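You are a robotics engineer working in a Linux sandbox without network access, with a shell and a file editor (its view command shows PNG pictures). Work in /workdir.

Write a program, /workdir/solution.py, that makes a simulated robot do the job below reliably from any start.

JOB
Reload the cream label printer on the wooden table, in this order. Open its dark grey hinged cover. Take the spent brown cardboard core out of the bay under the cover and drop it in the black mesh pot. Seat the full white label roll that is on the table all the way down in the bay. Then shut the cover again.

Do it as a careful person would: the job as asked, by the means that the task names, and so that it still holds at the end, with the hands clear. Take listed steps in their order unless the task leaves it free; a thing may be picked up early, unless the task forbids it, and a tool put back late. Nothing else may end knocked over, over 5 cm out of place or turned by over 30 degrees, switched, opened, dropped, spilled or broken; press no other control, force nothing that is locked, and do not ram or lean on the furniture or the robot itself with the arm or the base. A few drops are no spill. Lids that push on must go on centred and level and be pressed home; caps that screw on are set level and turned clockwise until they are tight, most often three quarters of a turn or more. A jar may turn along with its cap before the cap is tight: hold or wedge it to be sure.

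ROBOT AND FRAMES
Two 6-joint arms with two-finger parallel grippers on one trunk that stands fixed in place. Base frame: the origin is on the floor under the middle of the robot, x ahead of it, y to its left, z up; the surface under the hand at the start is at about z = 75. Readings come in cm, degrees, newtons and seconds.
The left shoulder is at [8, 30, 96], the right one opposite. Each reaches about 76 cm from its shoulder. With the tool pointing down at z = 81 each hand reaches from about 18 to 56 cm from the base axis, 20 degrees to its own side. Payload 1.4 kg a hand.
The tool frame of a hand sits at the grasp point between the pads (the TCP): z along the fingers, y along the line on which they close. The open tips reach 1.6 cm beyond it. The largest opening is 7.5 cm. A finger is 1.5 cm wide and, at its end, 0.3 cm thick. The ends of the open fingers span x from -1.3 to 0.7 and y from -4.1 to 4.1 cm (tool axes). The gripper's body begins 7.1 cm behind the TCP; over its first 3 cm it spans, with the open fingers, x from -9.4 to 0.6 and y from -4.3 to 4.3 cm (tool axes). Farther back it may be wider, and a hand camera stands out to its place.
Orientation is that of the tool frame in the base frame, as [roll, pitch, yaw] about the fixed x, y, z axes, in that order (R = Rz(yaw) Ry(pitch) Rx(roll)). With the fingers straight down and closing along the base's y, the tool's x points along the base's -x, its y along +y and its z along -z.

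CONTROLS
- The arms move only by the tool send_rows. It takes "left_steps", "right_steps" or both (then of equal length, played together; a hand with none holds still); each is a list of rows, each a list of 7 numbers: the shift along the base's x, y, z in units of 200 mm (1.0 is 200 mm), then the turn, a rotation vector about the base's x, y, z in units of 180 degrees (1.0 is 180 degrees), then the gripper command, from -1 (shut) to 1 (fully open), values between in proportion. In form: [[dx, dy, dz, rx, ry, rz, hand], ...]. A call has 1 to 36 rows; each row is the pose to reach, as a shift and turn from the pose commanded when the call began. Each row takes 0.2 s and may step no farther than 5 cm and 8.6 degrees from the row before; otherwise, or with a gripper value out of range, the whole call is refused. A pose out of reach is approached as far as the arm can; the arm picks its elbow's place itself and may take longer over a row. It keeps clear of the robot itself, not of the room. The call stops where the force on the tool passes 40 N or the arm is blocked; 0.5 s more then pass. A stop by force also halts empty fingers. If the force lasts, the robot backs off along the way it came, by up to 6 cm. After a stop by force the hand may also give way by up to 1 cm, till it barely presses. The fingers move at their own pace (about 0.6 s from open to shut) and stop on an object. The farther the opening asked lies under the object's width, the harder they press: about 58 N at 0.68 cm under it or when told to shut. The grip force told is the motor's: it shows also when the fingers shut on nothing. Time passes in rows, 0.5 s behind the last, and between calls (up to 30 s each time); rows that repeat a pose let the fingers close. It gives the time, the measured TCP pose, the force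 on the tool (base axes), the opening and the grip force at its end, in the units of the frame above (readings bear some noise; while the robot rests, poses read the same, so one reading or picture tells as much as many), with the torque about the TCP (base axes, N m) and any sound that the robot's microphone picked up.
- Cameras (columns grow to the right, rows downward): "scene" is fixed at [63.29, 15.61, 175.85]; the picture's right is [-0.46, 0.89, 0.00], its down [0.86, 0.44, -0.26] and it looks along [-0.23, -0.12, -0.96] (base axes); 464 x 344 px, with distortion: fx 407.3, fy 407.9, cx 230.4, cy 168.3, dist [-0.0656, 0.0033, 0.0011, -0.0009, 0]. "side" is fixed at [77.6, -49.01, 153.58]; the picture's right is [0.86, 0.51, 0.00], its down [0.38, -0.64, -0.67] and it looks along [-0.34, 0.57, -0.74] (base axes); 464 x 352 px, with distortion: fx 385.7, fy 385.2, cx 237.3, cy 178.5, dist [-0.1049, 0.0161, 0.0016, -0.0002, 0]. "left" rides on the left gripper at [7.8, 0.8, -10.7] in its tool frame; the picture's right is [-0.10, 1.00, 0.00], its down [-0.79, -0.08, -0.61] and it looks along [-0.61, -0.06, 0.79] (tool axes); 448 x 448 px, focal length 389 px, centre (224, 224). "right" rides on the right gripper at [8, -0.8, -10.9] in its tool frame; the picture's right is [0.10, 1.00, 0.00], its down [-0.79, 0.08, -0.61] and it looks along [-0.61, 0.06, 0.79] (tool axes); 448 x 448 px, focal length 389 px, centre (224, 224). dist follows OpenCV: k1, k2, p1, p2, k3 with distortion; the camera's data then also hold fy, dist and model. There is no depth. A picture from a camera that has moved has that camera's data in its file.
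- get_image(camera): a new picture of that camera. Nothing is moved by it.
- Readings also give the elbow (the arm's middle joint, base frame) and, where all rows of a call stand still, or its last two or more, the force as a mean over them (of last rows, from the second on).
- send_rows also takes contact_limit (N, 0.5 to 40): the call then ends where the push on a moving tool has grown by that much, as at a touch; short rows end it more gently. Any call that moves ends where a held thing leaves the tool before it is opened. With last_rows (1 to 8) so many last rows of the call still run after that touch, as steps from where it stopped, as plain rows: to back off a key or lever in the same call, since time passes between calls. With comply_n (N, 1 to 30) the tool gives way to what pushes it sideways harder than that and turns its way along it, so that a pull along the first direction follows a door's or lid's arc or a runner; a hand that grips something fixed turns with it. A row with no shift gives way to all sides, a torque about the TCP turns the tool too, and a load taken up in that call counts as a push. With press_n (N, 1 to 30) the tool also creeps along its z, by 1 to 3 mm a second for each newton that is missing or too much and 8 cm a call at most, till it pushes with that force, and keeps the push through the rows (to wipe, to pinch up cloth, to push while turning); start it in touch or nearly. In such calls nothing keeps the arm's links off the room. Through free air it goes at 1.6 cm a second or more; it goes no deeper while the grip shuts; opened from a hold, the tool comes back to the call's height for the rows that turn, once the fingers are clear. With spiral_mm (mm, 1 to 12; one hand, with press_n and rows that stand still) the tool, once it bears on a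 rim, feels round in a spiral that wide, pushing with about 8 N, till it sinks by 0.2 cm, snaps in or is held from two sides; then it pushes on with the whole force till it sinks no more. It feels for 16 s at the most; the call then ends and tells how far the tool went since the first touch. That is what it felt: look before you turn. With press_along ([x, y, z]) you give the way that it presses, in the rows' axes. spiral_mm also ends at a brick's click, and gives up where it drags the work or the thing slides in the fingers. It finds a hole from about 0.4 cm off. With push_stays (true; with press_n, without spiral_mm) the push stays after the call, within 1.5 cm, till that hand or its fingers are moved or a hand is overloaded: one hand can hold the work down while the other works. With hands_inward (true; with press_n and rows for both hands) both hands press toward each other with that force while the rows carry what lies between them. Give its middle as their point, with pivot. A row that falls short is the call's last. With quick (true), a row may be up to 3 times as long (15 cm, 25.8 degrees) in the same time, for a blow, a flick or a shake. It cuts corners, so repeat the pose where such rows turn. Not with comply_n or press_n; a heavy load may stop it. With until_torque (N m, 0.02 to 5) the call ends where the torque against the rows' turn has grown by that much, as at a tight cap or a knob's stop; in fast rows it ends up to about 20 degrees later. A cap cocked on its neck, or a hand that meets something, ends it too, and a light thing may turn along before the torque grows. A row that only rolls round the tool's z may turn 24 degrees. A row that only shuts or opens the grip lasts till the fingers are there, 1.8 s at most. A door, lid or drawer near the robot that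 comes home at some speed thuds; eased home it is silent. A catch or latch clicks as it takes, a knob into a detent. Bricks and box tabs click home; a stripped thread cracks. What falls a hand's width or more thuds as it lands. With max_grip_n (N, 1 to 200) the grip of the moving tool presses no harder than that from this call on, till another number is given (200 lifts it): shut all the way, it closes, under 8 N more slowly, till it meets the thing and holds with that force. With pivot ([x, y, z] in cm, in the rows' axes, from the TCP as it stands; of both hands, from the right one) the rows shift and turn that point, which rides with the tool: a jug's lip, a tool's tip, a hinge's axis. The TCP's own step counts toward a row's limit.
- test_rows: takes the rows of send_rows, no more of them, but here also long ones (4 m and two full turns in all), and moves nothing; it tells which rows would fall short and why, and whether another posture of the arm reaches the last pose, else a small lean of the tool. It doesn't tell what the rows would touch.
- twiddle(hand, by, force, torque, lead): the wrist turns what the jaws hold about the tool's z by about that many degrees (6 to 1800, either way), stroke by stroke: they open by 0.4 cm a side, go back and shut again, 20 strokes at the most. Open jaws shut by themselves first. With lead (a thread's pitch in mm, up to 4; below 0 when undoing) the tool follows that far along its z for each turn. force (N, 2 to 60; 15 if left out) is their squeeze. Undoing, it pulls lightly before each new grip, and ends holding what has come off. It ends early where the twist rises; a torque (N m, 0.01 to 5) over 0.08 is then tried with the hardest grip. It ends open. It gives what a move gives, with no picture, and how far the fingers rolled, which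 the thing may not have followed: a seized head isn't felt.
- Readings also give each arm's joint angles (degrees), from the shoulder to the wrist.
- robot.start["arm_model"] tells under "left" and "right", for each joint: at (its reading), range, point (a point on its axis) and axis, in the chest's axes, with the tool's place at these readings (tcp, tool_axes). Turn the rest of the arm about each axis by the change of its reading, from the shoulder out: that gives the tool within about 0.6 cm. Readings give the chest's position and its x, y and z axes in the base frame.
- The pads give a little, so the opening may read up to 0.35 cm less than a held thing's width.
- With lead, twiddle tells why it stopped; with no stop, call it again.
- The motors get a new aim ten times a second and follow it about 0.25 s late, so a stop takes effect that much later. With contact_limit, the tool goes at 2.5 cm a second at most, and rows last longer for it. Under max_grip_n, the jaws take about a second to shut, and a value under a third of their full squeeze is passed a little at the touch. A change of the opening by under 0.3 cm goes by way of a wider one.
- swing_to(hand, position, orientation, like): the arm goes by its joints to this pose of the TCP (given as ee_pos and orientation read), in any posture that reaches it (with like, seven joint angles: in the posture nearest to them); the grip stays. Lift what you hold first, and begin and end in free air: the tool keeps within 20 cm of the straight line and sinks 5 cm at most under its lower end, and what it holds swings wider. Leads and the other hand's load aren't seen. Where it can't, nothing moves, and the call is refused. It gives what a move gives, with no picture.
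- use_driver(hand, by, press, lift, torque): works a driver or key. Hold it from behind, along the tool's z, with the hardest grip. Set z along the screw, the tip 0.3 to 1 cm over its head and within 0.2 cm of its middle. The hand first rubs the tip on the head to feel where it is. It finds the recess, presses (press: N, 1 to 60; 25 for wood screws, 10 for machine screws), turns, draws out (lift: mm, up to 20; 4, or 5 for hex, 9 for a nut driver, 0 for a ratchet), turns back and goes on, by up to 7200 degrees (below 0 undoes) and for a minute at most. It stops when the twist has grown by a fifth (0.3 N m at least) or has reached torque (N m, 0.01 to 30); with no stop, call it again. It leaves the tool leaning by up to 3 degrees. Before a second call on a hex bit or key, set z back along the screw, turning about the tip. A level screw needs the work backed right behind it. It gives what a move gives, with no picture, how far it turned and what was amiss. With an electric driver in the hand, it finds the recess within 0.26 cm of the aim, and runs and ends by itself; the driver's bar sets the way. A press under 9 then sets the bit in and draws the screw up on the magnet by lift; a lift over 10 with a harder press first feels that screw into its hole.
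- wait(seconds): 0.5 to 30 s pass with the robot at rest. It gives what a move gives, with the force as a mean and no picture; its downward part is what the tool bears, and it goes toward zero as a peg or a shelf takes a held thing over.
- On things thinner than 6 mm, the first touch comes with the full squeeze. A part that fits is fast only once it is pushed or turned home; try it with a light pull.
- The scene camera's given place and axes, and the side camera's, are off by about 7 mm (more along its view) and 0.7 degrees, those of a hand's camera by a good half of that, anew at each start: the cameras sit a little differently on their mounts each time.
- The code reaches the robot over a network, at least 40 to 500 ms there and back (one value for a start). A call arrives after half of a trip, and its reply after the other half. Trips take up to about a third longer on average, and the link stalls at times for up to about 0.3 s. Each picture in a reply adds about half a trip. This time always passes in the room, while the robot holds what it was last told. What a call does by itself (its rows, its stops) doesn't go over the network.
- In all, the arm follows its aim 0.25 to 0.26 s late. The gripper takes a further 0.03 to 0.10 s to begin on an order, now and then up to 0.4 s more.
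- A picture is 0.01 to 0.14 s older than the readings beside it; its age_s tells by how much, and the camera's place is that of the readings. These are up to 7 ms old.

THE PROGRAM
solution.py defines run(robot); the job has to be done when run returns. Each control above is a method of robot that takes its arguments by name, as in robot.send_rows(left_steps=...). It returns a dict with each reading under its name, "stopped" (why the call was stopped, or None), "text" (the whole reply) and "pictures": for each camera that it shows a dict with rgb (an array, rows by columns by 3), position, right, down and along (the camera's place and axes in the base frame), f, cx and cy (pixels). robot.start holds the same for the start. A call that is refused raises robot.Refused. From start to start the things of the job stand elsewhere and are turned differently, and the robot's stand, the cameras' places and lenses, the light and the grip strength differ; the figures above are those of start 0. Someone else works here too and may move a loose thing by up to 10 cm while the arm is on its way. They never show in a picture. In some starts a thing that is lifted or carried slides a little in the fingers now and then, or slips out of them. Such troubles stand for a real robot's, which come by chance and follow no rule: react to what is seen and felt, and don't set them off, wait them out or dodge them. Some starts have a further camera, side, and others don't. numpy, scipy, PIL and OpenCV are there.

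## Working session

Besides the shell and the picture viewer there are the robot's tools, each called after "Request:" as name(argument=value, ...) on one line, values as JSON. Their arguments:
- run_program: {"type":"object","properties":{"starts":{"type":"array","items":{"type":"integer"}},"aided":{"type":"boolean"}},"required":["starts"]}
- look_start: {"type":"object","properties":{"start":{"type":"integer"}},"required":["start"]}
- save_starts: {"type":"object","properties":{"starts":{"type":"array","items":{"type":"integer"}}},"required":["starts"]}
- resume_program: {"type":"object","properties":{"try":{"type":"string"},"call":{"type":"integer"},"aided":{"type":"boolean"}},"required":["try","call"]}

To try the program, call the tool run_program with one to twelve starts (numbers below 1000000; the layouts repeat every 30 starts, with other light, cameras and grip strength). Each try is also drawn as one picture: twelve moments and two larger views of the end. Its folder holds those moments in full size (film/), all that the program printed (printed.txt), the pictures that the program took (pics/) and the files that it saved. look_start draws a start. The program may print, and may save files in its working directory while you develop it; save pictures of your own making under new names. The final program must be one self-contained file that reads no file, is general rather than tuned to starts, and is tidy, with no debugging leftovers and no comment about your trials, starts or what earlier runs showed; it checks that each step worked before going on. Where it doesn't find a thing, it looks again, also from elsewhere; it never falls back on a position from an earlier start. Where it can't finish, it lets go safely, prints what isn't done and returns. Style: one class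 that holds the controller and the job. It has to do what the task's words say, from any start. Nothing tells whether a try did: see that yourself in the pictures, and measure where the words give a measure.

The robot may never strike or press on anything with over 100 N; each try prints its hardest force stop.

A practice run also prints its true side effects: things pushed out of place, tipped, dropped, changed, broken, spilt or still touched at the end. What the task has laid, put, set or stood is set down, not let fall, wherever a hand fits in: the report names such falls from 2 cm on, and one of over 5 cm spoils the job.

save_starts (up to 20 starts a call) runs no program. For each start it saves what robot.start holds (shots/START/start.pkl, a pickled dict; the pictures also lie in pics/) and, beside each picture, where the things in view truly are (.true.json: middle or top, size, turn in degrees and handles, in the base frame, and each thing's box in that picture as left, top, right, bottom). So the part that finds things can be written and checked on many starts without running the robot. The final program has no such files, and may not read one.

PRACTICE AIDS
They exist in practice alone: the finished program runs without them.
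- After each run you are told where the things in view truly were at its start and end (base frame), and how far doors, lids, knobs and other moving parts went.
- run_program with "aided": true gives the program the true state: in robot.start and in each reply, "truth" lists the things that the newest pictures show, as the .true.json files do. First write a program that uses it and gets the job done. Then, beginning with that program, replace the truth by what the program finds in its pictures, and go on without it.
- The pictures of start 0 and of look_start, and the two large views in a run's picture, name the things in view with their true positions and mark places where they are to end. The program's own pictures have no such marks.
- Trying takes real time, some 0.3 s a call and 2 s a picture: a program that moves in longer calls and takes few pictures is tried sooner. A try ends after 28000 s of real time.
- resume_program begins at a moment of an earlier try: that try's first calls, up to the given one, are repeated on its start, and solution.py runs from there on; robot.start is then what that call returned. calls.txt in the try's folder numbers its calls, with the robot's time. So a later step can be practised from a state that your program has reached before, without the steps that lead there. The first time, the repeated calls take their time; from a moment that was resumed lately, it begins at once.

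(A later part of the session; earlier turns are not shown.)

View /workdir/runs/034_start458430/film.png

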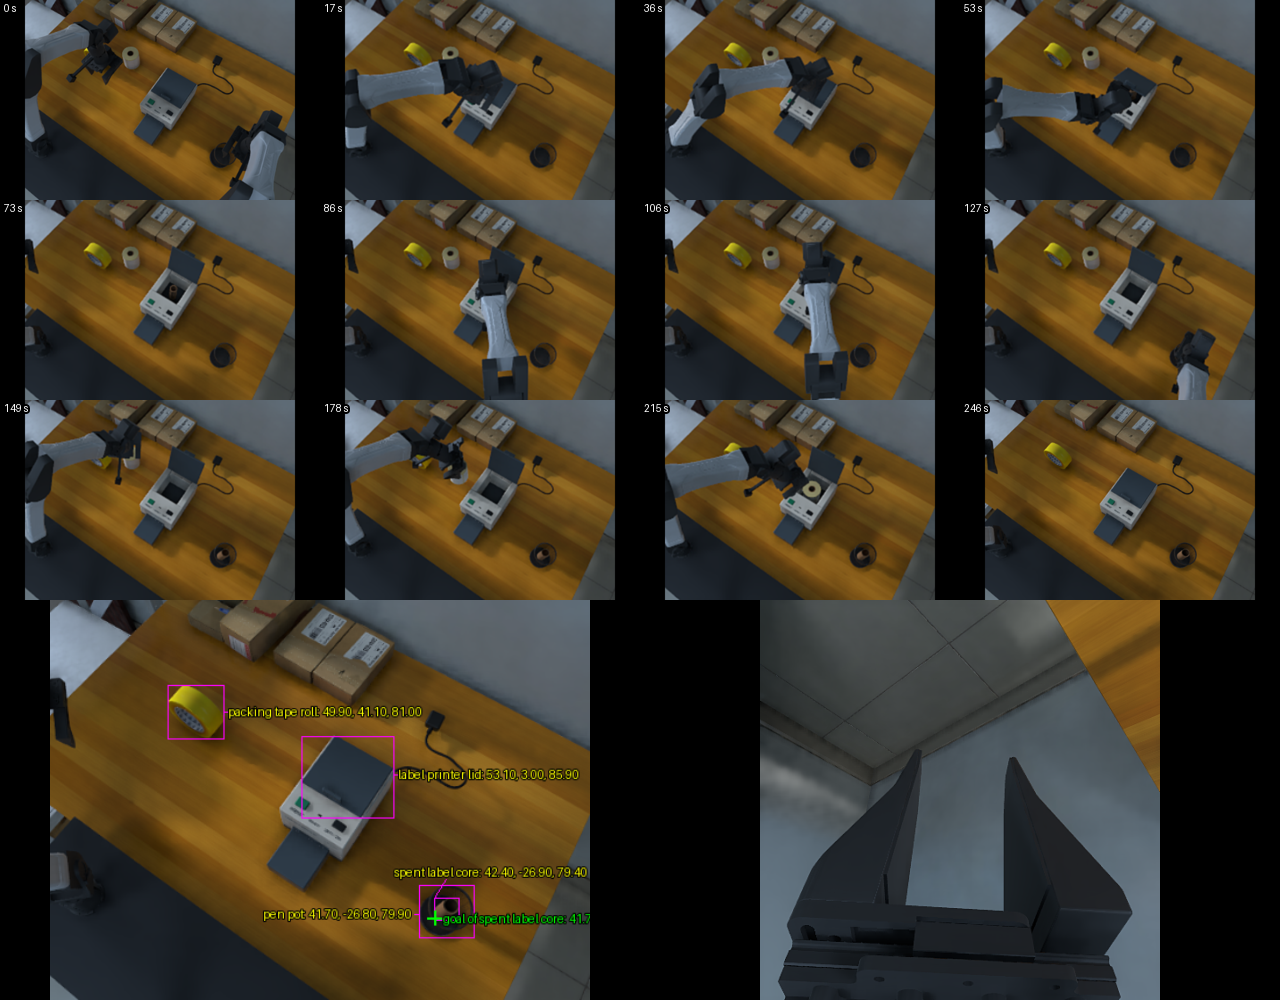

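Request:
run_program(starts=[323105,497346,678157,758438,810969,989001,398002,708713,591984,535886,526047,325318])

```text
start 323105: the program ran to its end; ended at 207 s after 127 calls; force stops 0; side effects: none; picture: runs/035_start323105/film.png
truly, at the start (base frame, cm): label printer lid middle [58.1, 3.0, 85.9], turned to -0.0 degrees (shut 0.0, open 105.0); pen pot middle [49.7, -28.8, 79.9], turned 54.0 degrees; label roll middle [45.6, 17.6, 79.0], turned -160.0 degrees; packing tape roll middle [54.9, 41.1, 81.0], turned -89.0 degrees; print button middle [48.4, 7.2, 85.6], slid to -0.0 (shut 0.0, open 0.3); printer power switch middle [48.4, -1.4, 85.6], turned to 12.0 degrees (shut -12.0, open 12.0); label printer middle [50.2, 3.0, 80.2], turned -90.0 degrees; label printer cord middle [73.3, -9.9, 78.5]
truly, at the end (base frame, cm): label printer lid middle [58.1, 3.0, 85.9], turned to -0.0 degrees (shut 0.0, open 105.0); spent label core middle [49.9, -28.8, 79.4], turned -130.0 degrees; pen pot middle [49.7, -28.8, 79.9], turned 54.0 degrees; label roll middle [58.1, 3.0, 81.0], turned 169.0 degrees; packing tape roll middle [54.9, 41.1, 81.0], turned -89.0 degrees
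truly, parts that move: label printer lid turns from 0 (shut) to 105 (open) degrees: -0 at the start, -0 to 103.9 on the way, -0 at the end; print button slides from 0 (shut) to 3 (open) mm: -0 at the start, -0 to -0 on the way, -0 at the end; printer power switch turns from -12 (shut) to 12 (open) degrees: 12 at the start, 12 to 12 on the way, 12 at the end; gashed adapter box lid turns from 0 (shut) to 170 (open) degrees: -0 at the start, -0 to -0 on the way, -0 at the end; flat adapter box lid turns from 0 (shut) to 170 (open) degrees: -0 at the start, -0 to -0 on the way, -0 at the end
The core is in the pot, the roll is seated and the cover is shut.

start 497346: the program ran to its end; ended at 204 s after 120 calls; force stops 0; side effects: none; picture: runs/035_start497346/film.png
truly, at the start (base frame, cm): label printer lid middle [53.1, 3.0, 85.9], turned to -0.0 degrees (shut 0.0, open 105.0); pen pot middle [43.4, -16.8, 79.9], turned 127.0 degrees; label roll middle [41.2, 25.5, 79.0], turned 158.0 degrees; packing tape roll middle [49.9, 41.1, 81.0], turned -89.0 degrees; print button middle [43.4, 7.2, 85.6], slid to -0.0 (shut 0.0, open 0.3); printer power switch middle [43.4, -1.4, 85.6], turned to 12.0 degrees (shut -12.0, open 12.0); label printer middle [45.2, 3.0, 80.2], turned -90.0 degrees; label printer cord middle [68.3, -9.9, 78.5]; flat adapter box lid middle [83.7, 31.6, 79.8], turned to -0.0 degrees (shut 0.0, open 170.0)
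truly, at the end (base frame, cm): label printer lid middle [53.1, 3.0, 85.9], turned to -0.0 degrees (shut 0.0, open 105.0); spent label core middle [44.0, -16.8, 79.4], turned -111.0 degrees; pen pot middle [43.4, -16.8, 79.9], turned 127.0 degrees; label roll middle [53.3, 2.9, 81.0], turned 106.0 degrees; packing tape roll middle [49.9, 41.1, 81.0], turned -89.0 degrees; free end of the full spare tape roll middle [32.4, 84.0, 98.4], turned to 0.0 degrees (shut -10.0, open 178.0)
truly, parts that move: label printer lid turns from 0 (shut) to 105 (open) degrees: -0 at the start, -0 to 103.4 on the way, -0 at the end; print button slides from 0 (shut) to 3 (open) mm: -0 at the start, -0 to -0 on the way, -0 at the end; printer power switch turns from -12 (shut) to 12 (open) degrees: 12 at the start, 12 to 12 on the way, 12 at the end; flat adapter box lid turns from 0 (shut) to 170 (open) degrees: -0 at the start, -0 to -0 on the way, -0 at the end; free end of the full spare tape roll turns from -10 (shut) to 178 (open) degrees: 0 at the start, 0 to 0 on the way, 0 at the end; gashed adapter box lid turns from 0 (shut) to 170 (open) degrees: -0 at the start, -0 to -0 on the way, -0 at the end; long box lid turns from 0 (shut) to 170 (open) degrees: -0 at the start, -0 to -0 on the way, -0 at the end
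The core is in the pot, the roll is seated and the cover is shut.

start 678157: the program ran to its end; ended at 213 s after 128 calls; force stops 0; side effects: none; picture: runs/035_start678157/film.png
truly, at the start (base frame, cm): label printer lid middle [58.1, 3.0, 85.9], turned to -0.0 degrees (shut 0.0, open 105.0); pen pot middle [54.9, -16.9, 79.9], turned 42.0 degrees; label roll middle [59.7, 19.6, 79.0], turned -76.0 degrees; packing tape roll middle [54.9, 41.1, 81.0], turned -89.0 degrees; print button middle [48.4, 7.2, 85.6], slid to -0.0 (shut 0.0, open 0.3); printer power switch middle [48.4, -1.4, 85.6], turned to 12.0 degrees (shut -12.0, open 12.0); label printer middle [50.2, 3.0, 80.2], turned -90.0 degrees; label printer cord middle [73.3, -9.9, 78.5]
truly, at the end (base frame, cm): label printer lid middle [58.1, 3.0, 85.9], turned to -0.0 degrees (shut 0.0, open 105.0); spent label core middle [55.2, -17.0, 79.4], turned -117.0 degrees; pen pot middle [54.9, -16.9, 79.9], turned 43.0 degrees; label roll middle [58.3, 3.4, 81.0], turned -115.0 degrees; packing tape roll middle [54.9, 41.1, 81.0], turned -89.0 degrees
truly, parts that move: label printer lid turns from 0 (shut) to 105 (open) degrees: -0 at the start, -0 to 101.6 on the way, -0 at the end; print button slides from 0 (shut) to 3 (open) mm: -0 at the start, -0 to -0 on the way, -0 at the end; printer power switch turns from -12 (shut) to 12 (open) degrees: 12 at the start, 12 to 12 on the way, 12 at the end; gashed adapter box lid turns from 0 (shut) to 170 (open) degrees: -0 at the start, -0 to -0 on the way, -0 at the end; flat adapter box lid turns from 0 (shut) to 170 (open) degrees: -0 at the start, -0 to -0 on the way, -0 at the end; long box lid turns from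 0 (shut) to 170 (open) degrees: -0 at the start, -0 to -0 on the way, -0 at the end
The core is in the pot, the roll is seated and the cover is shut.

start 758438: the program ran to its end; ended at 282 s after 136 calls; force stops 0; side effects: none; picture: runs/035_start758438/film.png
truly, at the start (base frame, cm): label printer lid middle [53.1, -2.0, 85.9], turned to -0.0 degrees (shut 0.0, open 105.0); pen pot middle [51.1, -20.9, 79.9], turned -1.0 degrees; label roll middle [47.2, 14.5, 79.0], turned 74.0 degrees; packing tape roll middle [49.9, 36.1, 81.0], turned -89.0 degrees; free end of the packing tape roll middle [49.8, 42.0, 79.1], turned to 0.0 degrees (shut -10.0, open 178.0); printer power switch middle [43.4, -6.4, 85.6], turned to 12.0 degrees (shut -12.0, open 12.0); print button middle [43.4, 2.2, 85.6], slid to -0.0 (shut 0.0, open 0.3); label printer middle [45.2, -2.0, 80.2], turned -90.0 degrees; label printer cord middle [68.3, -14.9, 78.5]; small flat box lid middle [76.3, 53.1, 78.4], turned to -0.0 degrees (shut 0.0, open 170.0); flat adapter box lid middle [83.7, 26.6, 79.8], turned to -0.0 degrees (shut 0.0, open 170.0)
truly, at the end (base frame, cm): label printer lid middle [53.1, -2.0, 85.9], turned to -0.0 degrees (shut 0.0, open 105.0); spent label core middle [51.6, -20.6, 79.4], turned -103.0 degrees; pen pot middle [51.1, -20.9, 79.9], turned -1.0 degrees; label roll middle [53.1, -1.9, 81.0], turned 38.0 degrees; packing tape roll middle [49.9, 36.1, 81.0], turned -89.0 degrees
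truly, parts that move: label printer lid turns from 0 (shut) to 105 (open) degrees: -0 at the start, -0 to 105 on the way, -0 at the end; free end of the packing tape roll turns from -10 (shut) to 178 (open) degrees: 0 at the start, 0 to 0 on the way, 0 at the end; printer power switch turns from -12 (shut) to 12 (open) degrees: 12 at the start, 12 to 12 on the way, 12 at the end; print button slides from 0 (shut) to 3 (open) mm: -0 at the start, -0 to -0 on the way, -0 at the end; small flat box lid turns from 0 (shut) to 170 (open) degrees: -0 at the start, -0 to -0 on the way, -0 at the end; flat adapter box lid turns from 0 (shut) to 170 (open) degrees: -0 at the start, -0 to -0 on the way, -0 at the end; gashed adapter box lid turns from 0 (shut) to 170 (open) degrees: -0 at the start, -0 to -0 on the way, -0 at the end; long box lid turns from 0 (shut) to 170 (open) degrees: -0 at the start, -0 to -0 on the way, -0 at the end
The core is in the pot, the roll is seated and the cover is shut.

start 810969: the program ran to its end; ended at 233 s after 119 calls; force stops 0; side effects: none; picture: runs/035_start810969/film.png
truly, at the start (base frame, cm): label printer lid middle [48.1, 3.0, 85.9], turned to -0.0 degrees (shut 0.0, open 105.0); pen pot middle [45.2, -31.3, 79.9], turned -130.0 degrees; label roll middle [46.9, 17.5, 79.0], turned -86.0 degrees; packing tape roll middle [44.9, 41.1, 81.0], turned -89.0 degrees; print button middle [38.4, 7.2, 85.6], slid to -0.0 (shut 0.0, open 0.3); label printer middle [40.2, 3.0, 80.2], turned -90.0 degrees; printer power switch middle [38.4, -1.4, 85.6], turned to 12.0 degrees (shut -12.0, open 12.0); label printer cord middle [63.3, -9.9, 78.5]; flat adapter box lid middle [78.7, 31.6, 79.8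], turned to -0.0 degrees (shut 0.0, open 170.0); flat adapter box middle [78.7, 31.2, 77.4], turned -92.0 degrees; gashed adapter box lid middle [78.6, 19.9, 79.8], turned to -0.0 degrees (shut 0.0, open 170.0); gashed adapter box middle [78.6, 19.5, 77.4], turned -92.0 degrees; long box lid middle [79.6, 45.4, 82.9], turned to -0.0 degrees (shut 0.0, open 170.0); small flat box lid middle [71.3, 58.1, 78.4], turned to -0.0 degrees (shut 0.0, open 170.0); label printer plug middle [74.7, -4.9, 77.1], turned -86.0 degrees; long box middle [79.6, 45.7, 78.9], turned -95.0 degrees
truly, at the end (base frame, cm): label printer lid middle [48.1, 3.0, 85.9], turned to -0.0 degrees (shut 0.0, open 105.0); spent label core middle [45.5, -32.6, 79.4], turned -137.0 degrees; pen pot middle [45.2, -31.3, 79.9], turned -130.0 degrees; label roll middle [48.3, 3.0, 81.0], turned -116.0 degrees; packing tape roll middle [44.9, 41.1, 81.0], turned -89.0 degrees
truly, parts that move: label printer lid turns from 0 (shut) to 105 (open) degrees: -0 at the start, -0 to 99.5 on the way, -0 at the end; print button slides from 0 (shut) to 3 (open) mm: -0 at the start, -0 to -0 on the way, -0 at the end; printer power switch turns from -12 (shut) to 12 (open) degrees: 12 at the start, 12 to 12 on the way, 12 at the end; flat adapter box lid turns from 0 (shut) to 170 (open) degrees: -0 at the start, -0 to -0 on the way, -0 at the end; gashed adapter box lid turns from 0 (shut) to 170 (open) degrees: -0 at the start, -0 to -0 on the way, -0 at the end; long box lid turns from 0 (shut) to 170 (open) degrees: -0 at the start, -0 to -0 on the way, -0 at the end; small flat box lid turns from 0 (shut) to 170 (open) degrees: -0 at the start, -0 to -0 on the way, -0 at the end
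The core is in the pot, the roll is seated and the cover is shut.

start 989001: the program ran to its end; ended at 210 s after 124 calls; force stops 0; side effects: none; picture: runs/035_start989001/film.png
truly, at the start (base frame, cm): label printer lid middle [48.1, -2.0, 85.9], turned to -0.0 degrees (shut 0.0, open 105.0); pen pot middle [51.3, -20.1, 79.9], turned 78.0 degrees; label roll middle [50.0, 12.7, 79.0], turned -25.0 degrees; packing tape roll middle [44.9, 36.1, 81.0], turned -89.0 degrees; free end of the packing tape roll middle [44.8, 42.0, 79.1], turned to 0.0 degrees (shut -10.0, open 178.0); printer power switch middle [38.4, -6.4, 85.6], turned to 12.0 degrees (shut -12.0, open 12.0); print button middle [38.4, 2.2, 85.6], slid to -0.0 (shut 0.0, open 0.3); label printer middle [40.2, -2.0, 80.2], turned -90.0 degrees; label printer cord middle [63.3, -14.9, 78.5]; flat adapter box lid middle [78.7, 26.6, 79.8], turned to -0.0 degrees (shut 0.0, open 170.0); small flat box lid middle [71.3, 53.1, 78.4], turned to -0.0 degrees (shut 0.0, open 170.0); label printer plug middle [74.7, -9.9, 77.1], turned -86.0 degrees; flat adapter box middle [78.7, 26.2, 77.4], turned -92.0 degrees; long box lid middle [79.6, 40.4, 82.9], turned to -0.0 degrees (shut 0.0, open 170.0); gashed adapter box lid middle [78.6, 14.9, 79.8], turned to -0.0 degrees (shut 0.0, open 170.0); long box middle [79.6, 40.7, 78.9], turned -95.0 degrees
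truly, at the end (base frame, cm): label printer lid middle [48.1, -2.0, 85.9], turned to -0.0 degrees (shut 0.0, open 105.0); spent label core middle [52.0, -20.1, 79.4], turned -106.0 degrees; pen pot middle [51.3, -20.1, 79.9], turned 78.0 degrees; label roll middle [48.2, -2.1, 81.0], turned -63.0 degrees; packing tape roll middle [44.9, 36.1, 81.0], turned -89.0 degrees; printer power switch middle [38.4, -6.3, 85.6], turned to 12.0 degrees (shut -12.0, open 12.0)
truly, parts that move: label printer lid turns from 0 (shut) to 105 (open) degrees: -0 at the start, -0 to 102.1 on the way, -0 at the end; free end of the packing tape roll turns from -10 (shut) to 178 (open) degrees: 0 at the start, 0 to 0 on the way, 0 at the end; printer power switch turns from -12 (shut) to 12 (open) degrees: 12 at the start, 12 to 12 on the way, 12 at the end; print button slides from 0 (shut) to 3 (open) mm: -0 at the start, -0 to -0 on the way, -0 at the end; flat adapter box lid turns from 0 (shut) to 170 (open) degrees: -0 at the start, -0 to -0 on the way, -0 at the end; small flat box lid turns from 0 (shut) to 170 (open) degrees: -0 at the start, -0 to -0 on the way, -0 at the end; long box lid turns from 0 (shut) to 170 (open) degrees: -0 at the start, -0 to -0 on the way, -0 at the end; gashed adapter box lid turns from 0 (shut) to 170 (open) degrees: -0 at the start, -0 to -0 on the way, -0 at the end
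The core is in the pot, the roll is seated and the cover is shut.

start 398002: the program ran to its end; ended at 227 s after 128 calls; force stops 0; side effects: none; picture: runs/035_start398002/film.png
truly, at the start (base frame, cm): label printer lid middle [58.1, -2.0, 85.9], turned to -0.0 degrees (shut 0.0, open 105.0); pen pot middle [55.0, -18.8, 79.9], turned -103.0 degrees; label roll middle [53.8, 21.6, 79.0], turned 46.0 degrees; packing tape roll middle [54.9, 36.1, 81.0], turned -89.0 degrees; printer power switch middle [48.4, -6.4, 85.6], turned to 12.0 degrees (shut -12.0, open 12.0); print button middle [48.4, 2.2, 85.6], slid to -0.0 (shut 0.0, open 0.3); label printer middle [50.2, -2.0, 80.2], turned -90.0 degrees; label printer cord middle [73.3, -14.9, 78.5]
truly, at the end (base frame, cm): label printer lid middle [58.1, -2.1, 85.9], turned to -0.0 degrees (shut 0.0, open 105.0); spent label core middle [55.4, -18.8, 79.4], turned -116.0 degrees; pen pot middle [55.0, -18.9, 79.9], turned -103.0 degrees; label roll middle [58.0, -2.2, 81.0], turned 3.0 degrees; packing tape roll middle [54.9, 36.1, 81.0], turned -89.0 degrees
truly, parts that move: label printer lid turns from 0 (shut) to 105 (open) degrees: -0 at the start, -0 to 103.6 on the way, -0 at the end; printer power switch turns from -12 (shut) to 12 (open) degrees: 12 at the start, 12 to 12 on the way, 12 at the end; print button slides from 0 (shut) to 3 (open) mm: -0 at the start, -0 to -0 on the way, -0 at the end; gashed adapter box lid turns from 0 (shut) to 170 (open) degrees: -0 at the start, -0 to -0 on the way, -0 at the end; flat adapter box lid turns from 0 (shut) to 170 (open) degrees: -0 at the start, -0 to -0 on the way, -0 at the end; long box lid turns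 from 0 (shut) to 170 (open) degrees: -0 at the start, -0 to -0 on the way, -0 at the end
The core is in the pot, the roll is seated and the cover is shut.

start 708713: the program ran to its end; ended at 210 s after 122 calls; force stops 0; side effects: none; picture: runs/035_start708713/film.png
truly, at the start (base frame, cm): label printer lid middle [58.1, 3.0, 85.9], turned to -0.0 degrees (shut 0.0, open 105.0); pen pot middle [57.9, -17.9, 79.9], turned -172.0 degrees; label roll middle [46.9, 18.9, 79.0], turned -20.0 degrees; packing tape roll middle [54.9, 41.1, 81.0], turned -89.0 degrees; print button middle [48.4, 7.2, 85.6], slid to -0.0 (shut 0.0, open 0.3); printer power switch middle [48.4, -1.4, 85.6], turned to 12.0 degrees (shut -12.0, open 12.0); label printer middle [50.2, 3.0, 80.2], turned -90.0 degrees; label printer cord middle [73.3, -9.9, 78.5]
truly, at the end (base frame, cm): label printer lid middle [58.1, 3.0, 85.9], turned to -0.0 degrees (shut 0.0, open 105.0); spent label core middle [58.0, -18.1, 79.4], turned -124.0 degrees; pen pot middle [57.9, -17.9, 79.9], turned -172.0 degrees; label roll middle [58.3, 3.0, 81.0], turned -44.0 degrees; packing tape roll middle [54.9, 41.1, 81.0], turned -89.0 degrees; free end of the full spare tape roll middle [37.4, 84.0, 98.4], turned to 0.0 degrees (shut -10.0, open 178.0); full spare tape roll middle [36.0, 90.0, 98.4], turned -90.0 degrees
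truly, parts that move: label printer lid turns from 0 (shut) to 105 (open) degrees: -0 at the start, -0 to 102.6 on the way, -0 at the end; print button slides from 0 (shut) to 3 (open) mm: -0 at the start, -0 to -0 on the way, -0 at the end; printer power switch turns from -12 (shut) to 12 (open) degrees: 12 at the start, 12 to 12 on the way, 12 at the end; free end of the full spare tape roll turns from -10 (shut) to 178 (open) degrees: 0 at the start, 0 to 0 on the way, 0 at the end; gashed adapter box lid turns from 0 (shut) to 170 (open) degrees: -0 at the start, -0 to -0 on the way, -0 at the end; flat adapter box lid turns from 0 (shut) to 170 (open) degrees: -0 at the start, -0 to -0 on the way, -0 at the end; long box lid turns from 0 (shut) to 170 (open) degrees: -0 at the start, -0 to -0 on the way, -0 at the end
The core is in the pot, the roll is seated and the cover is shut.

start 591984: the program ran to its end; ended at 245 s after 120 calls; force stops 0; side effects: none; picture: runs/035_start591984/film.png
truly, at the start (base frame, cm): label printer lid middle [48.1, 8.0, 85.9], turned to -0.0 degrees (shut 0.0, open 105.0); pen pot middle [46.7, -23.7, 79.9], turned -150.0 degrees; label roll middle [38.9, 30.0, 79.0], turned -22.0 degrees; print button middle [38.4, 12.2, 85.6], slid to -0.0 (shut 0.0, open 0.3); packing tape roll middle [44.9, 46.1, 81.0], turned -89.0 degrees; label printer middle [40.2, 8.0, 80.2], turned -90.0 degrees; printer power switch middle [38.4, 3.6, 85.6], turned to 12.0 degrees (shut -12.0, open 12.0); label printer cord middle [63.3, -4.9, 78.5]; gashed adapter box lid middle [78.6, 24.9, 79.8], turned to -0.0 degrees (shut 0.0, open 170.0); flat adapter box lid middle [78.7, 36.6, 79.8], turned to -0.0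 degrees (shut 0.0, open 170.0); gashed adapter box middle [78.6, 24.5, 77.4], turned -92.0 degrees; flat adapter box middle [78.7, 36.2, 77.4], turned -92.0 degrees
truly, at the end (base frame, cm): label printer lid middle [48.1, 8.0, 85.9], turned to -0.0 degrees (shut 0.0, open 105.0); spent label core middle [47.2, -23.5, 79.4], turned -131.0 degrees; pen pot middle [46.7, -23.7, 79.9], turned -150.0 degrees; label roll middle [48.4, 8.2, 81.0], turned -82.0 degrees; packing tape roll middle [44.9, 46.1, 81.0], turned -89.0 degrees; print button middle [38.4, 12.2, 85.6], slid to -0.0 (shut 0.0, open 0.3); free end of the full spare tape roll middle [27.4, 89.0, 98.4], turned to 0.0 degrees (shut -10.0, open 178.0)
truly, parts that move: label printer lid turns from 0 (shut) to 105 (open) degrees: -0 at the start, -0 to 105 on the way, -0 at the end; print button slides from 0 (shut) to 3 (open) mm: -0 at the start, -0 to -0 on the way, -0 at the end; printer power switch turns from -12 (shut) to 12 (open) degrees: 12 at the start, 12 to 12 on the way, 12 at the end; gashed adapter box lid turns from 0 (shut) to 170 (open) degrees: -0 at the start, -0 to -0 on the way, -0 at the end; flat adapter box lid turns from 0 (shut) to 170 (open) degrees: -0 at the start, -0 to -0 on the way, -0 at the end; free end of the full spare tape roll turns from -10 (shut) to 178 (open) degrees: 0 at the start, 0 to 0 on the way, 0 at the end; long box lid turns from 0 (shut) to 170 (open) degrees: -0 at the start, -0 to -0 on the way, -0 at the end
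The core is in the pot, the roll is seated and the cover is shut.

start 535886: the program ran to its end; ended at 237 s after 122 calls; force stops 0; side effects: none; picture: runs/035_start535886/film.png
truly, at the start (base frame, cm): label printer lid middle [53.1, 8.0, 85.9], turned to -0.0 degrees (shut 0.0, open 105.0); pen pot middle [43.3, -12.3, 79.9], turned 177.0 degrees; label roll middle [54.8, 29.0, 79.0], turned 25.0 degrees; print button middle [43.4, 12.2, 85.6], slid to -0.0 (shut 0.0, open 0.3); packing tape roll middle [49.9, 46.1, 81.0], turned -89.0 degrees; label printer middle [45.2, 8.0, 80.2], turned -90.0 degrees; free end of the packing tape roll middle [49.8, 52.0, 79.1], turned to 0.0 degrees (shut -10.0, open 178.0); printer power switch middle [43.4, 3.6, 85.6], turned to 12.0 degrees (shut -12.0, open 12.0); label printer cord middle [68.3, -4.9, 78.5]
truly, at the end (base frame, cm): label printer lid middle [53.1, 8.0, 85.9], turned to -0.0 degrees (shut 0.0, open 105.0); spent label core middle [43.6, -12.5, 79.4], turned -106.0 degrees; pen pot middle [43.3, -12.4, 79.9], turned 177.0 degrees; label roll middle [53.0, 8.1, 81.0], turned -30.0 degrees; packing tape roll middle [49.9, 46.1, 81.0], turned -89.0 degrees; free end of the packing tape roll middle [49.8, 52.0, 79.1], turned to 0.0 degrees (shut -10.0, open 178.0); print button middle [43.4, 12.2, 85.6], slid to -0.0 (shut 0.0, open 0.3)
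truly, parts that move: label printer lid turns from 0 (shut) to 105 (open) degrees: -0 at the start, -0 to 102.5 on the way, -0 at the end; print button slides from 0 (shut) to 3 (open) mm: -0 at the start, -0 to -0 on the way, -0 at the end; free end of the packing tape roll turns from -10 (shut) to 178 (open) degrees: 0 at the start, 0 to 0 on the way, 0 at the end; printer power switch turns from -12 (shut) to 12 (open) degrees: 12 at the start, 12 to 12 on the way, 12 at the end; gashed adapter box lid turns from 0 (shut) to 170 (open) degrees: -0 at the start, -0 to -0 on the way, -0 at the end; flat adapter box lid turns from 0 (shut) to 170 (open) degrees: -0 at the start, -0 to -0 on the way, -0 at the end; long box lid turns from 0 (shut) to 170 (open) degrees: -0 at the start, -0 to -0 on the way, -0 at the end
The core is in the pot, the roll is seated and the cover is shut.

start 526047: the program ran to its end; ended at 222 s after 118 calls; force stops 0; side effects: none; picture: runs/035_start526047/film.png
truly, at the start (base frame, cm): label printer lid middle [53.1, 8.0, 85.9], turned to -0.0 degrees (shut 0.0, open 105.0); pen pot middle [56.2, -17.7, 79.9], turned 173.0 degrees; label roll middle [46.7, 29.7, 79.0], turned 78.0 degrees; print button middle [43.4, 12.2, 85.6], slid to -0.0 (shut 0.0, open 0.3); packing tape roll middle [49.9, 46.1, 81.0], turned -89.0 degrees; label printer middle [45.2, 8.0, 80.2], turned -90.0 degrees; free end of the packing tape roll middle [49.8, 52.0, 79.1], turned to 0.0 degrees (shut -10.0, open 178.0); printer power switch middle [43.4, 3.6, 85.6], turned to 12.0 degrees (shut -12.0, open 12.0); label printer cord middle [68.3, -4.9, 78.5]
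truly, at the end (base frame, cm): label printer lid middle [53.1, 8.0, 85.9], turned to -0.0 degrees (shut 0.0, open 105.0); spent label core middle [56.5, -17.8, 79.4], turned -125.0 degrees; pen pot middle [56.2, -17.7, 79.9], turned 173.0 degrees; label roll middle [53.2, 8.0, 81.0], turned 29.0 degrees; packing tape roll middle [49.9, 46.1, 81.0], turned -89.0 degrees; free end of the packing tape roll middle [49.8, 52.0, 79.1], turned to 0.0 degrees (shut -10.0, open 178.0); print button middle [43.4, 12.2, 85.6], slid to -0.0 (shut 0.0, open 0.3)
truly, parts that move: label printer lid turns from 0 (shut) to 105 (open) degrees: -0 at the start, -0 to 101.2 on the way, -0 at the end; print button slides from 0 (shut) to 3 (open) mm: -0 at the start, -0 to -0 on the way, -0 at the end; free end of the packing tape roll turns from -10 (shut) to 178 (open) degrees: 0 at the start, 0 to 0 on the way, 0 at the end; printer power switch turns from -12 (shut) to 12 (open) degrees: 12 at the start, 12 to 12 on the way, 12 at the end; gashed adapter box lid turns from 0 (shut) to 170 (open) degrees: -0 at the start, -0 to -0 on the way, -0 at the end; flat adapter box lid turns from 0 (shut) to 170 (open) degrees: -0 at the start, -0 to -0 on the way, -0 at the end; long box lid turns from 0 (shut) to 170 (open) degrees: -0 at the start, -0 to -0 on the way, -0 at the end
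The core is in the pot, the roll is seated and the cover is shut.

start 325318: the program ran to its end; ended at 213 s after 119 calls; force stops 0; side effects: none; picture: runs/035_start325318/film.png
truly, at the start (base frame, cm): label printer lid middle [53.1, -2.0, 85.9], turned to -0.0 degrees (shut 0.0, open 105.0); pen pot middle [53.6, -28.3, 79.9], turned 142.0 degrees; label roll middle [43.1, 13.9, 79.0], turned -52.0 degrees; packing tape roll middle [49.9, 36.1, 81.0], turned -89.0 degrees; free end of the packing tape roll middle [49.8, 42.0, 79.1], turned to 0.0 degrees (shut -10.0, open 178.0); printer power switch middle [43.4, -6.4, 85.6], turned to 12.0 degrees (shut -12.0, open 12.0); print button middle [43.4, 2.2, 85.6], slid to -0.0 (shut 0.0, open 0.3); label printer middle [45.2, -2.0, 80.2], turned -90.0 degrees; label printer cord middle [68.3, -14.9, 78.5]; small flat box lid middle [76.3, 53.1, 78.4], turned to -0.0 degrees (shut 0.0, open 170.0); flat adapter box lid middle [83.7, 26.6, 79.8], turned to -0.0 degrees (shut 0.0, open 170.0)
truly, at the end (base frame, cm): label printer lid middle [53.1, -2.0, 85.9], turned to -0.0 degrees (shut 0.0, open 105.0); spent label core middle [54.1, -28.5, 79.4], turned -108.0 degrees; pen pot middle [53.6, -28.3, 79.9], turned 142.0 degrees; label roll middle [53.3, -2.1, 81.0], turned -85.0 degrees; free end of the full spare tape roll middle [32.4, 79.0, 98.4], turned to 0.0 degrees (shut -10.0, open 178.0); packing tape roll middle [49.9, 36.1, 81.0], turned -89.0 degrees; full spare tape roll middle [31.0, 85.0, 98.4], turned -90.0 degrees; twelve volt two amp adapter box middle [10.0, 86.0, 98.4], turned -87.0 degrees
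truly, parts that move: label printer lid turns from 0 (shut) to 105 (open) degrees: -0 at the start, -0 to 104 on the way, -0 at the end; free end of the packing tape roll turns from -10 (shut) to 178 (open) degrees: 0 at the start, 0 to 0 on the way, 0 at the end; printer power switch turns from -12 (shut) to 12 (open) degrees: 12 at the start, 12 to 12 on the way, 12 at the end; print button slides from 0 (shut) to 3 (open) mm: -0 at the start, -0 to -0 on the way, -0 at the end; small flat box lid turns from 0 (shut) to 170 (open) degrees: -0 at the start, -0 to -0 on the way, -0 at the end; flat adapter box lid turns from 0 (shut) to 170 (open) degrees: -0 at the start, -0 to -0 on the way, -0 at the end; free end of the full spare tape roll turns from -10 (shut) to 178 (open) degrees: 0 at the start, 0 to 0 on the way, 0 at the end; gashed adapter box lid turns from 0 (shut) to 170 (open) degrees: -0 at the start, -0 to -0 on the way, -0 at the end
The core is in the pot, the roll is seated and the cover is shut.
```

View /workdir/runs/035_start758438/film.png

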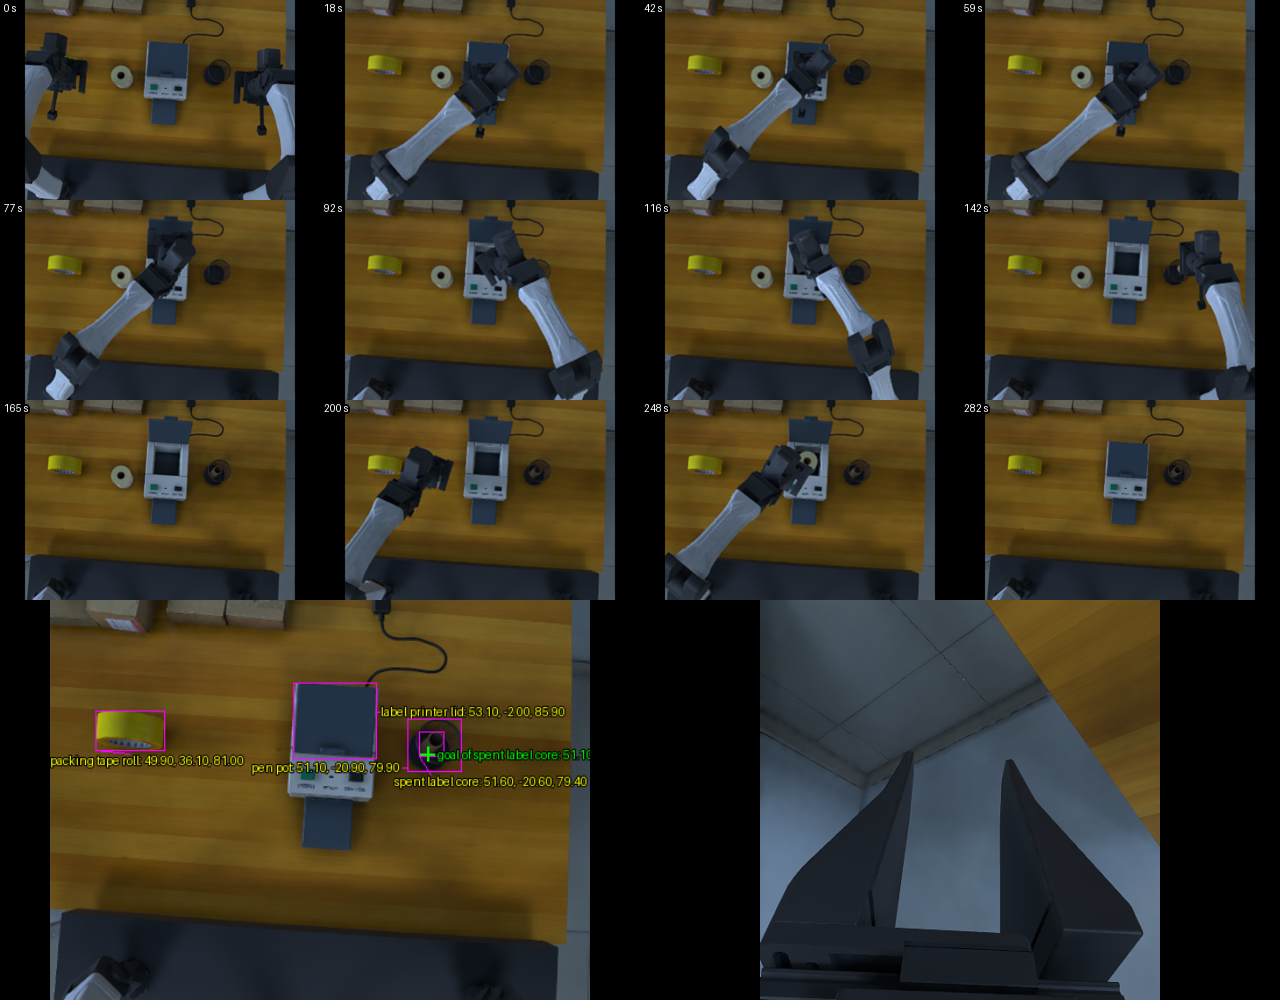

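```bash
cd /workdir/runs; cut -c1-130 035_start758438/calls.txt; echo; for d in 033_* 034_* 035_*; do echo "$d waits=$(grep -c wait $d/calls.txt) stops=$(grep -ciE 'stop|slip|left the' $d/calls.txt) scene=$(ls $d/pics | grep -c 'scene.png') L=$(ls $d/pics | grep -c 'left.png') R=$(ls $d/pics | grep -c 'right.png')"; done
```

```text
1 3.7 s send_rows
2 7.1 s send_rows
3 7.6 s get_image
4 8.6 s get_image
5 9.4 s get_image
6 12.9 s send_rows
7 18.3 s send_rows
8 18.8 s get_image
9 21.0 s send_rows
10 23.0 s send_rows
11 23.5 s get_image
12 25.8 s send_rows
13 27.2 s send_rows
14 28.6 s send_rows
15 30.0 s send_rows
16 30.5 s get_image
17 32.8 s send_rows
18 34.4 s send_rows
19 35.7 s send_rows
20 37.1 s send_rows
21 38.5 s send_rows
22 41.7 s send_rows
23 43.3 s send_rows
24 47.6 s send_rows
25 49.2 s send_rows
26 50.8 s send_rows
27 53.0 s send_rows
28 53.5 s get_image
29 59.1 s send_rows
30 61.4 s send_rows
31 62.8 s send_rows
32 64.2 s send_rows
33 70.2 s send_rows
34 71.7 s send_rows
35 73.1 s send_rows
36 74.7 s send_rows
37 77.3 s send_rows
38 79.7 s send_rows
39 80.1 s get_image
40 85.5 s send_rows
41 86.0 s get_image
42 92.5 s send_rows
43 92.9 s get_image
44 96.5 s send_rows
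45 98.3 s send_rows
46 98.9 s get_image
47 102.2 s send_rows
48 103.7 s send_rows
49 104.1 s get_image
50 107.2 s send_rows
51 108.6 s send_rows
52 110.1 s send_rows
53 110.7 s get_image
54 113.5 s send_rows
55 114.9 s send_rows
56 116.3 s send_rows
57 117.6 s send_rows
58 119.0 s send_rows
59 119.5 s get_image
60 122.9 s send_rows
61 124.4 s send_rows
62 128.7 s send_rows
63 129.1 s get_image
64 133.5 s send_rows
65 133.9 s get_image
66 137.5 s send_rows
67 138.9 s send_rows
68 140.4 s send_rows
69 141.8 s send_rows
70 142.2 s get_image
71 145.2 s send_rows
72 146.7 s send_rows
73 147.2 s get_image
74 149.9 s send_rows
75 150.4 s get_image
76 152.4 s send_rows
77 155.4 s send_rows
78 157.5 s send_rows
79 158.1 s get_image
80 162.9 s send_rows
81 164.7 s send_rows
82 165.2 s get_image
83 168.1 s send_rows
84 172.9 s send_rows
85 173.4 s get_image
86 176.3 s send_rows
87 177.7 s send_rows
88 178.2 s get_image
89 180.9 s send_rows
90 182.2 s send_rows
91 182.7 s get_image
92 185.0 s send_rows
93 186.4 s send_rows
94 186.9 s get_image
95 189.3 s send_rows
96 190.7 s send_rows
97 191.3 s get_image
98 193.6 s send_rows
99 195.3 s send_rows
100 199.7 s send_rows
101 200.1 s get_image
102 203.4 s send_rows
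103 204.0 s get_image
104 206.8 s send_rows
105 207.3 s get_image
106 210.8 s send_rows
107 212.2 s send_rows
108 213.6 s send_rows
109 214.2 s get_image
110 217.2 s send_rows
111 218.5 s send_rows
112 219.1 s get_image
113 222.3 s send_rows
114 223.7 s send_rows
115 225.0 s send_rows
116 226.4 s send_rows
117 226.9 s get_image
118 229.8 s send_rows
119 231.2 s send_rows
120 234.3 s send_rows
121 236.2 s send_rows
122 236.8 s get_image
123 242.4 s send_rows
124 247.7 s send_rows
125 248.2 s get_image
126 251.3 s send_rows
127 256.1 s send_rows
128 257.5 s send_rows
129 258.9 s send_rows
130 265.8 s send_rows
131 269.2 s send_rows
132 271.6 s send_rows
133 273.4 s send_rows
134 275.4 s send_rows
135 275.9 s get_image
136 281.4 s send_rows

033_start623601 waits=0 stops=0 scene=4 L=20 R=13
034_start287565 waits=0 stops=0 scene=4 L=20 R=12
034_start390827 waits=0 stops=0 scene=4 L=20 R=13
034_start399844 waits=0 stops=0 scene=4 L=20 R=12
034_start403952 waits=0 stops=0 scene=4 L=20 R=12
034_start446403 waits=0 stops=0 scene=4 L=20 R=13
034_start458430 waits=0 stops=0 scene=4 L=20 R=13
034_start530371 waits=0 stops=0 scene=4 L=20 R=12
034_start598190 waits=0 stops=0 scene=4 L=20 R=12
034_start703849 waits=0 stops=0 scene=4 L=20 R=13
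034_start871814 waits=0 stops=0 scene=4 L=20 R=13
034_start965626 waits=0 stops=0 scene=4 L=20 R=12
034_start980593 waits=0 stops=0 scene=4 L=20 R=12
035_start323105 waits=0 stops=0 scene=4 L=20 R=12
035_start325318 waits=0 stops=0 scene=4 L=20 R=12
035_start398002 waits=0 stops=0 scene=4 L=20 R=13
035_start497346 waits=0 stops=0 scene=4 L=20 R=12
035_start526047 waits=0 stops=0 scene=4 L=20 R=13
035_start535886 waits=0 stops=0 scene=4 L=20 R=12
035_start591984 waits=0 stops=0 scene=4 L=20 R=13
035_start678157 waits=0 stops=0 scene=4 L=20 R=13
035_start708713 waits=0 stops=0 scene=4 L=20 R=13
035_start758438 waits=0 stops=0 scene=4 L=20 R=13
035_start810969 waits=0 stops=0 scene=4 L=20 R=12
035_start989001 waits=0 stops=0 scene=4 L=20 R=13
```

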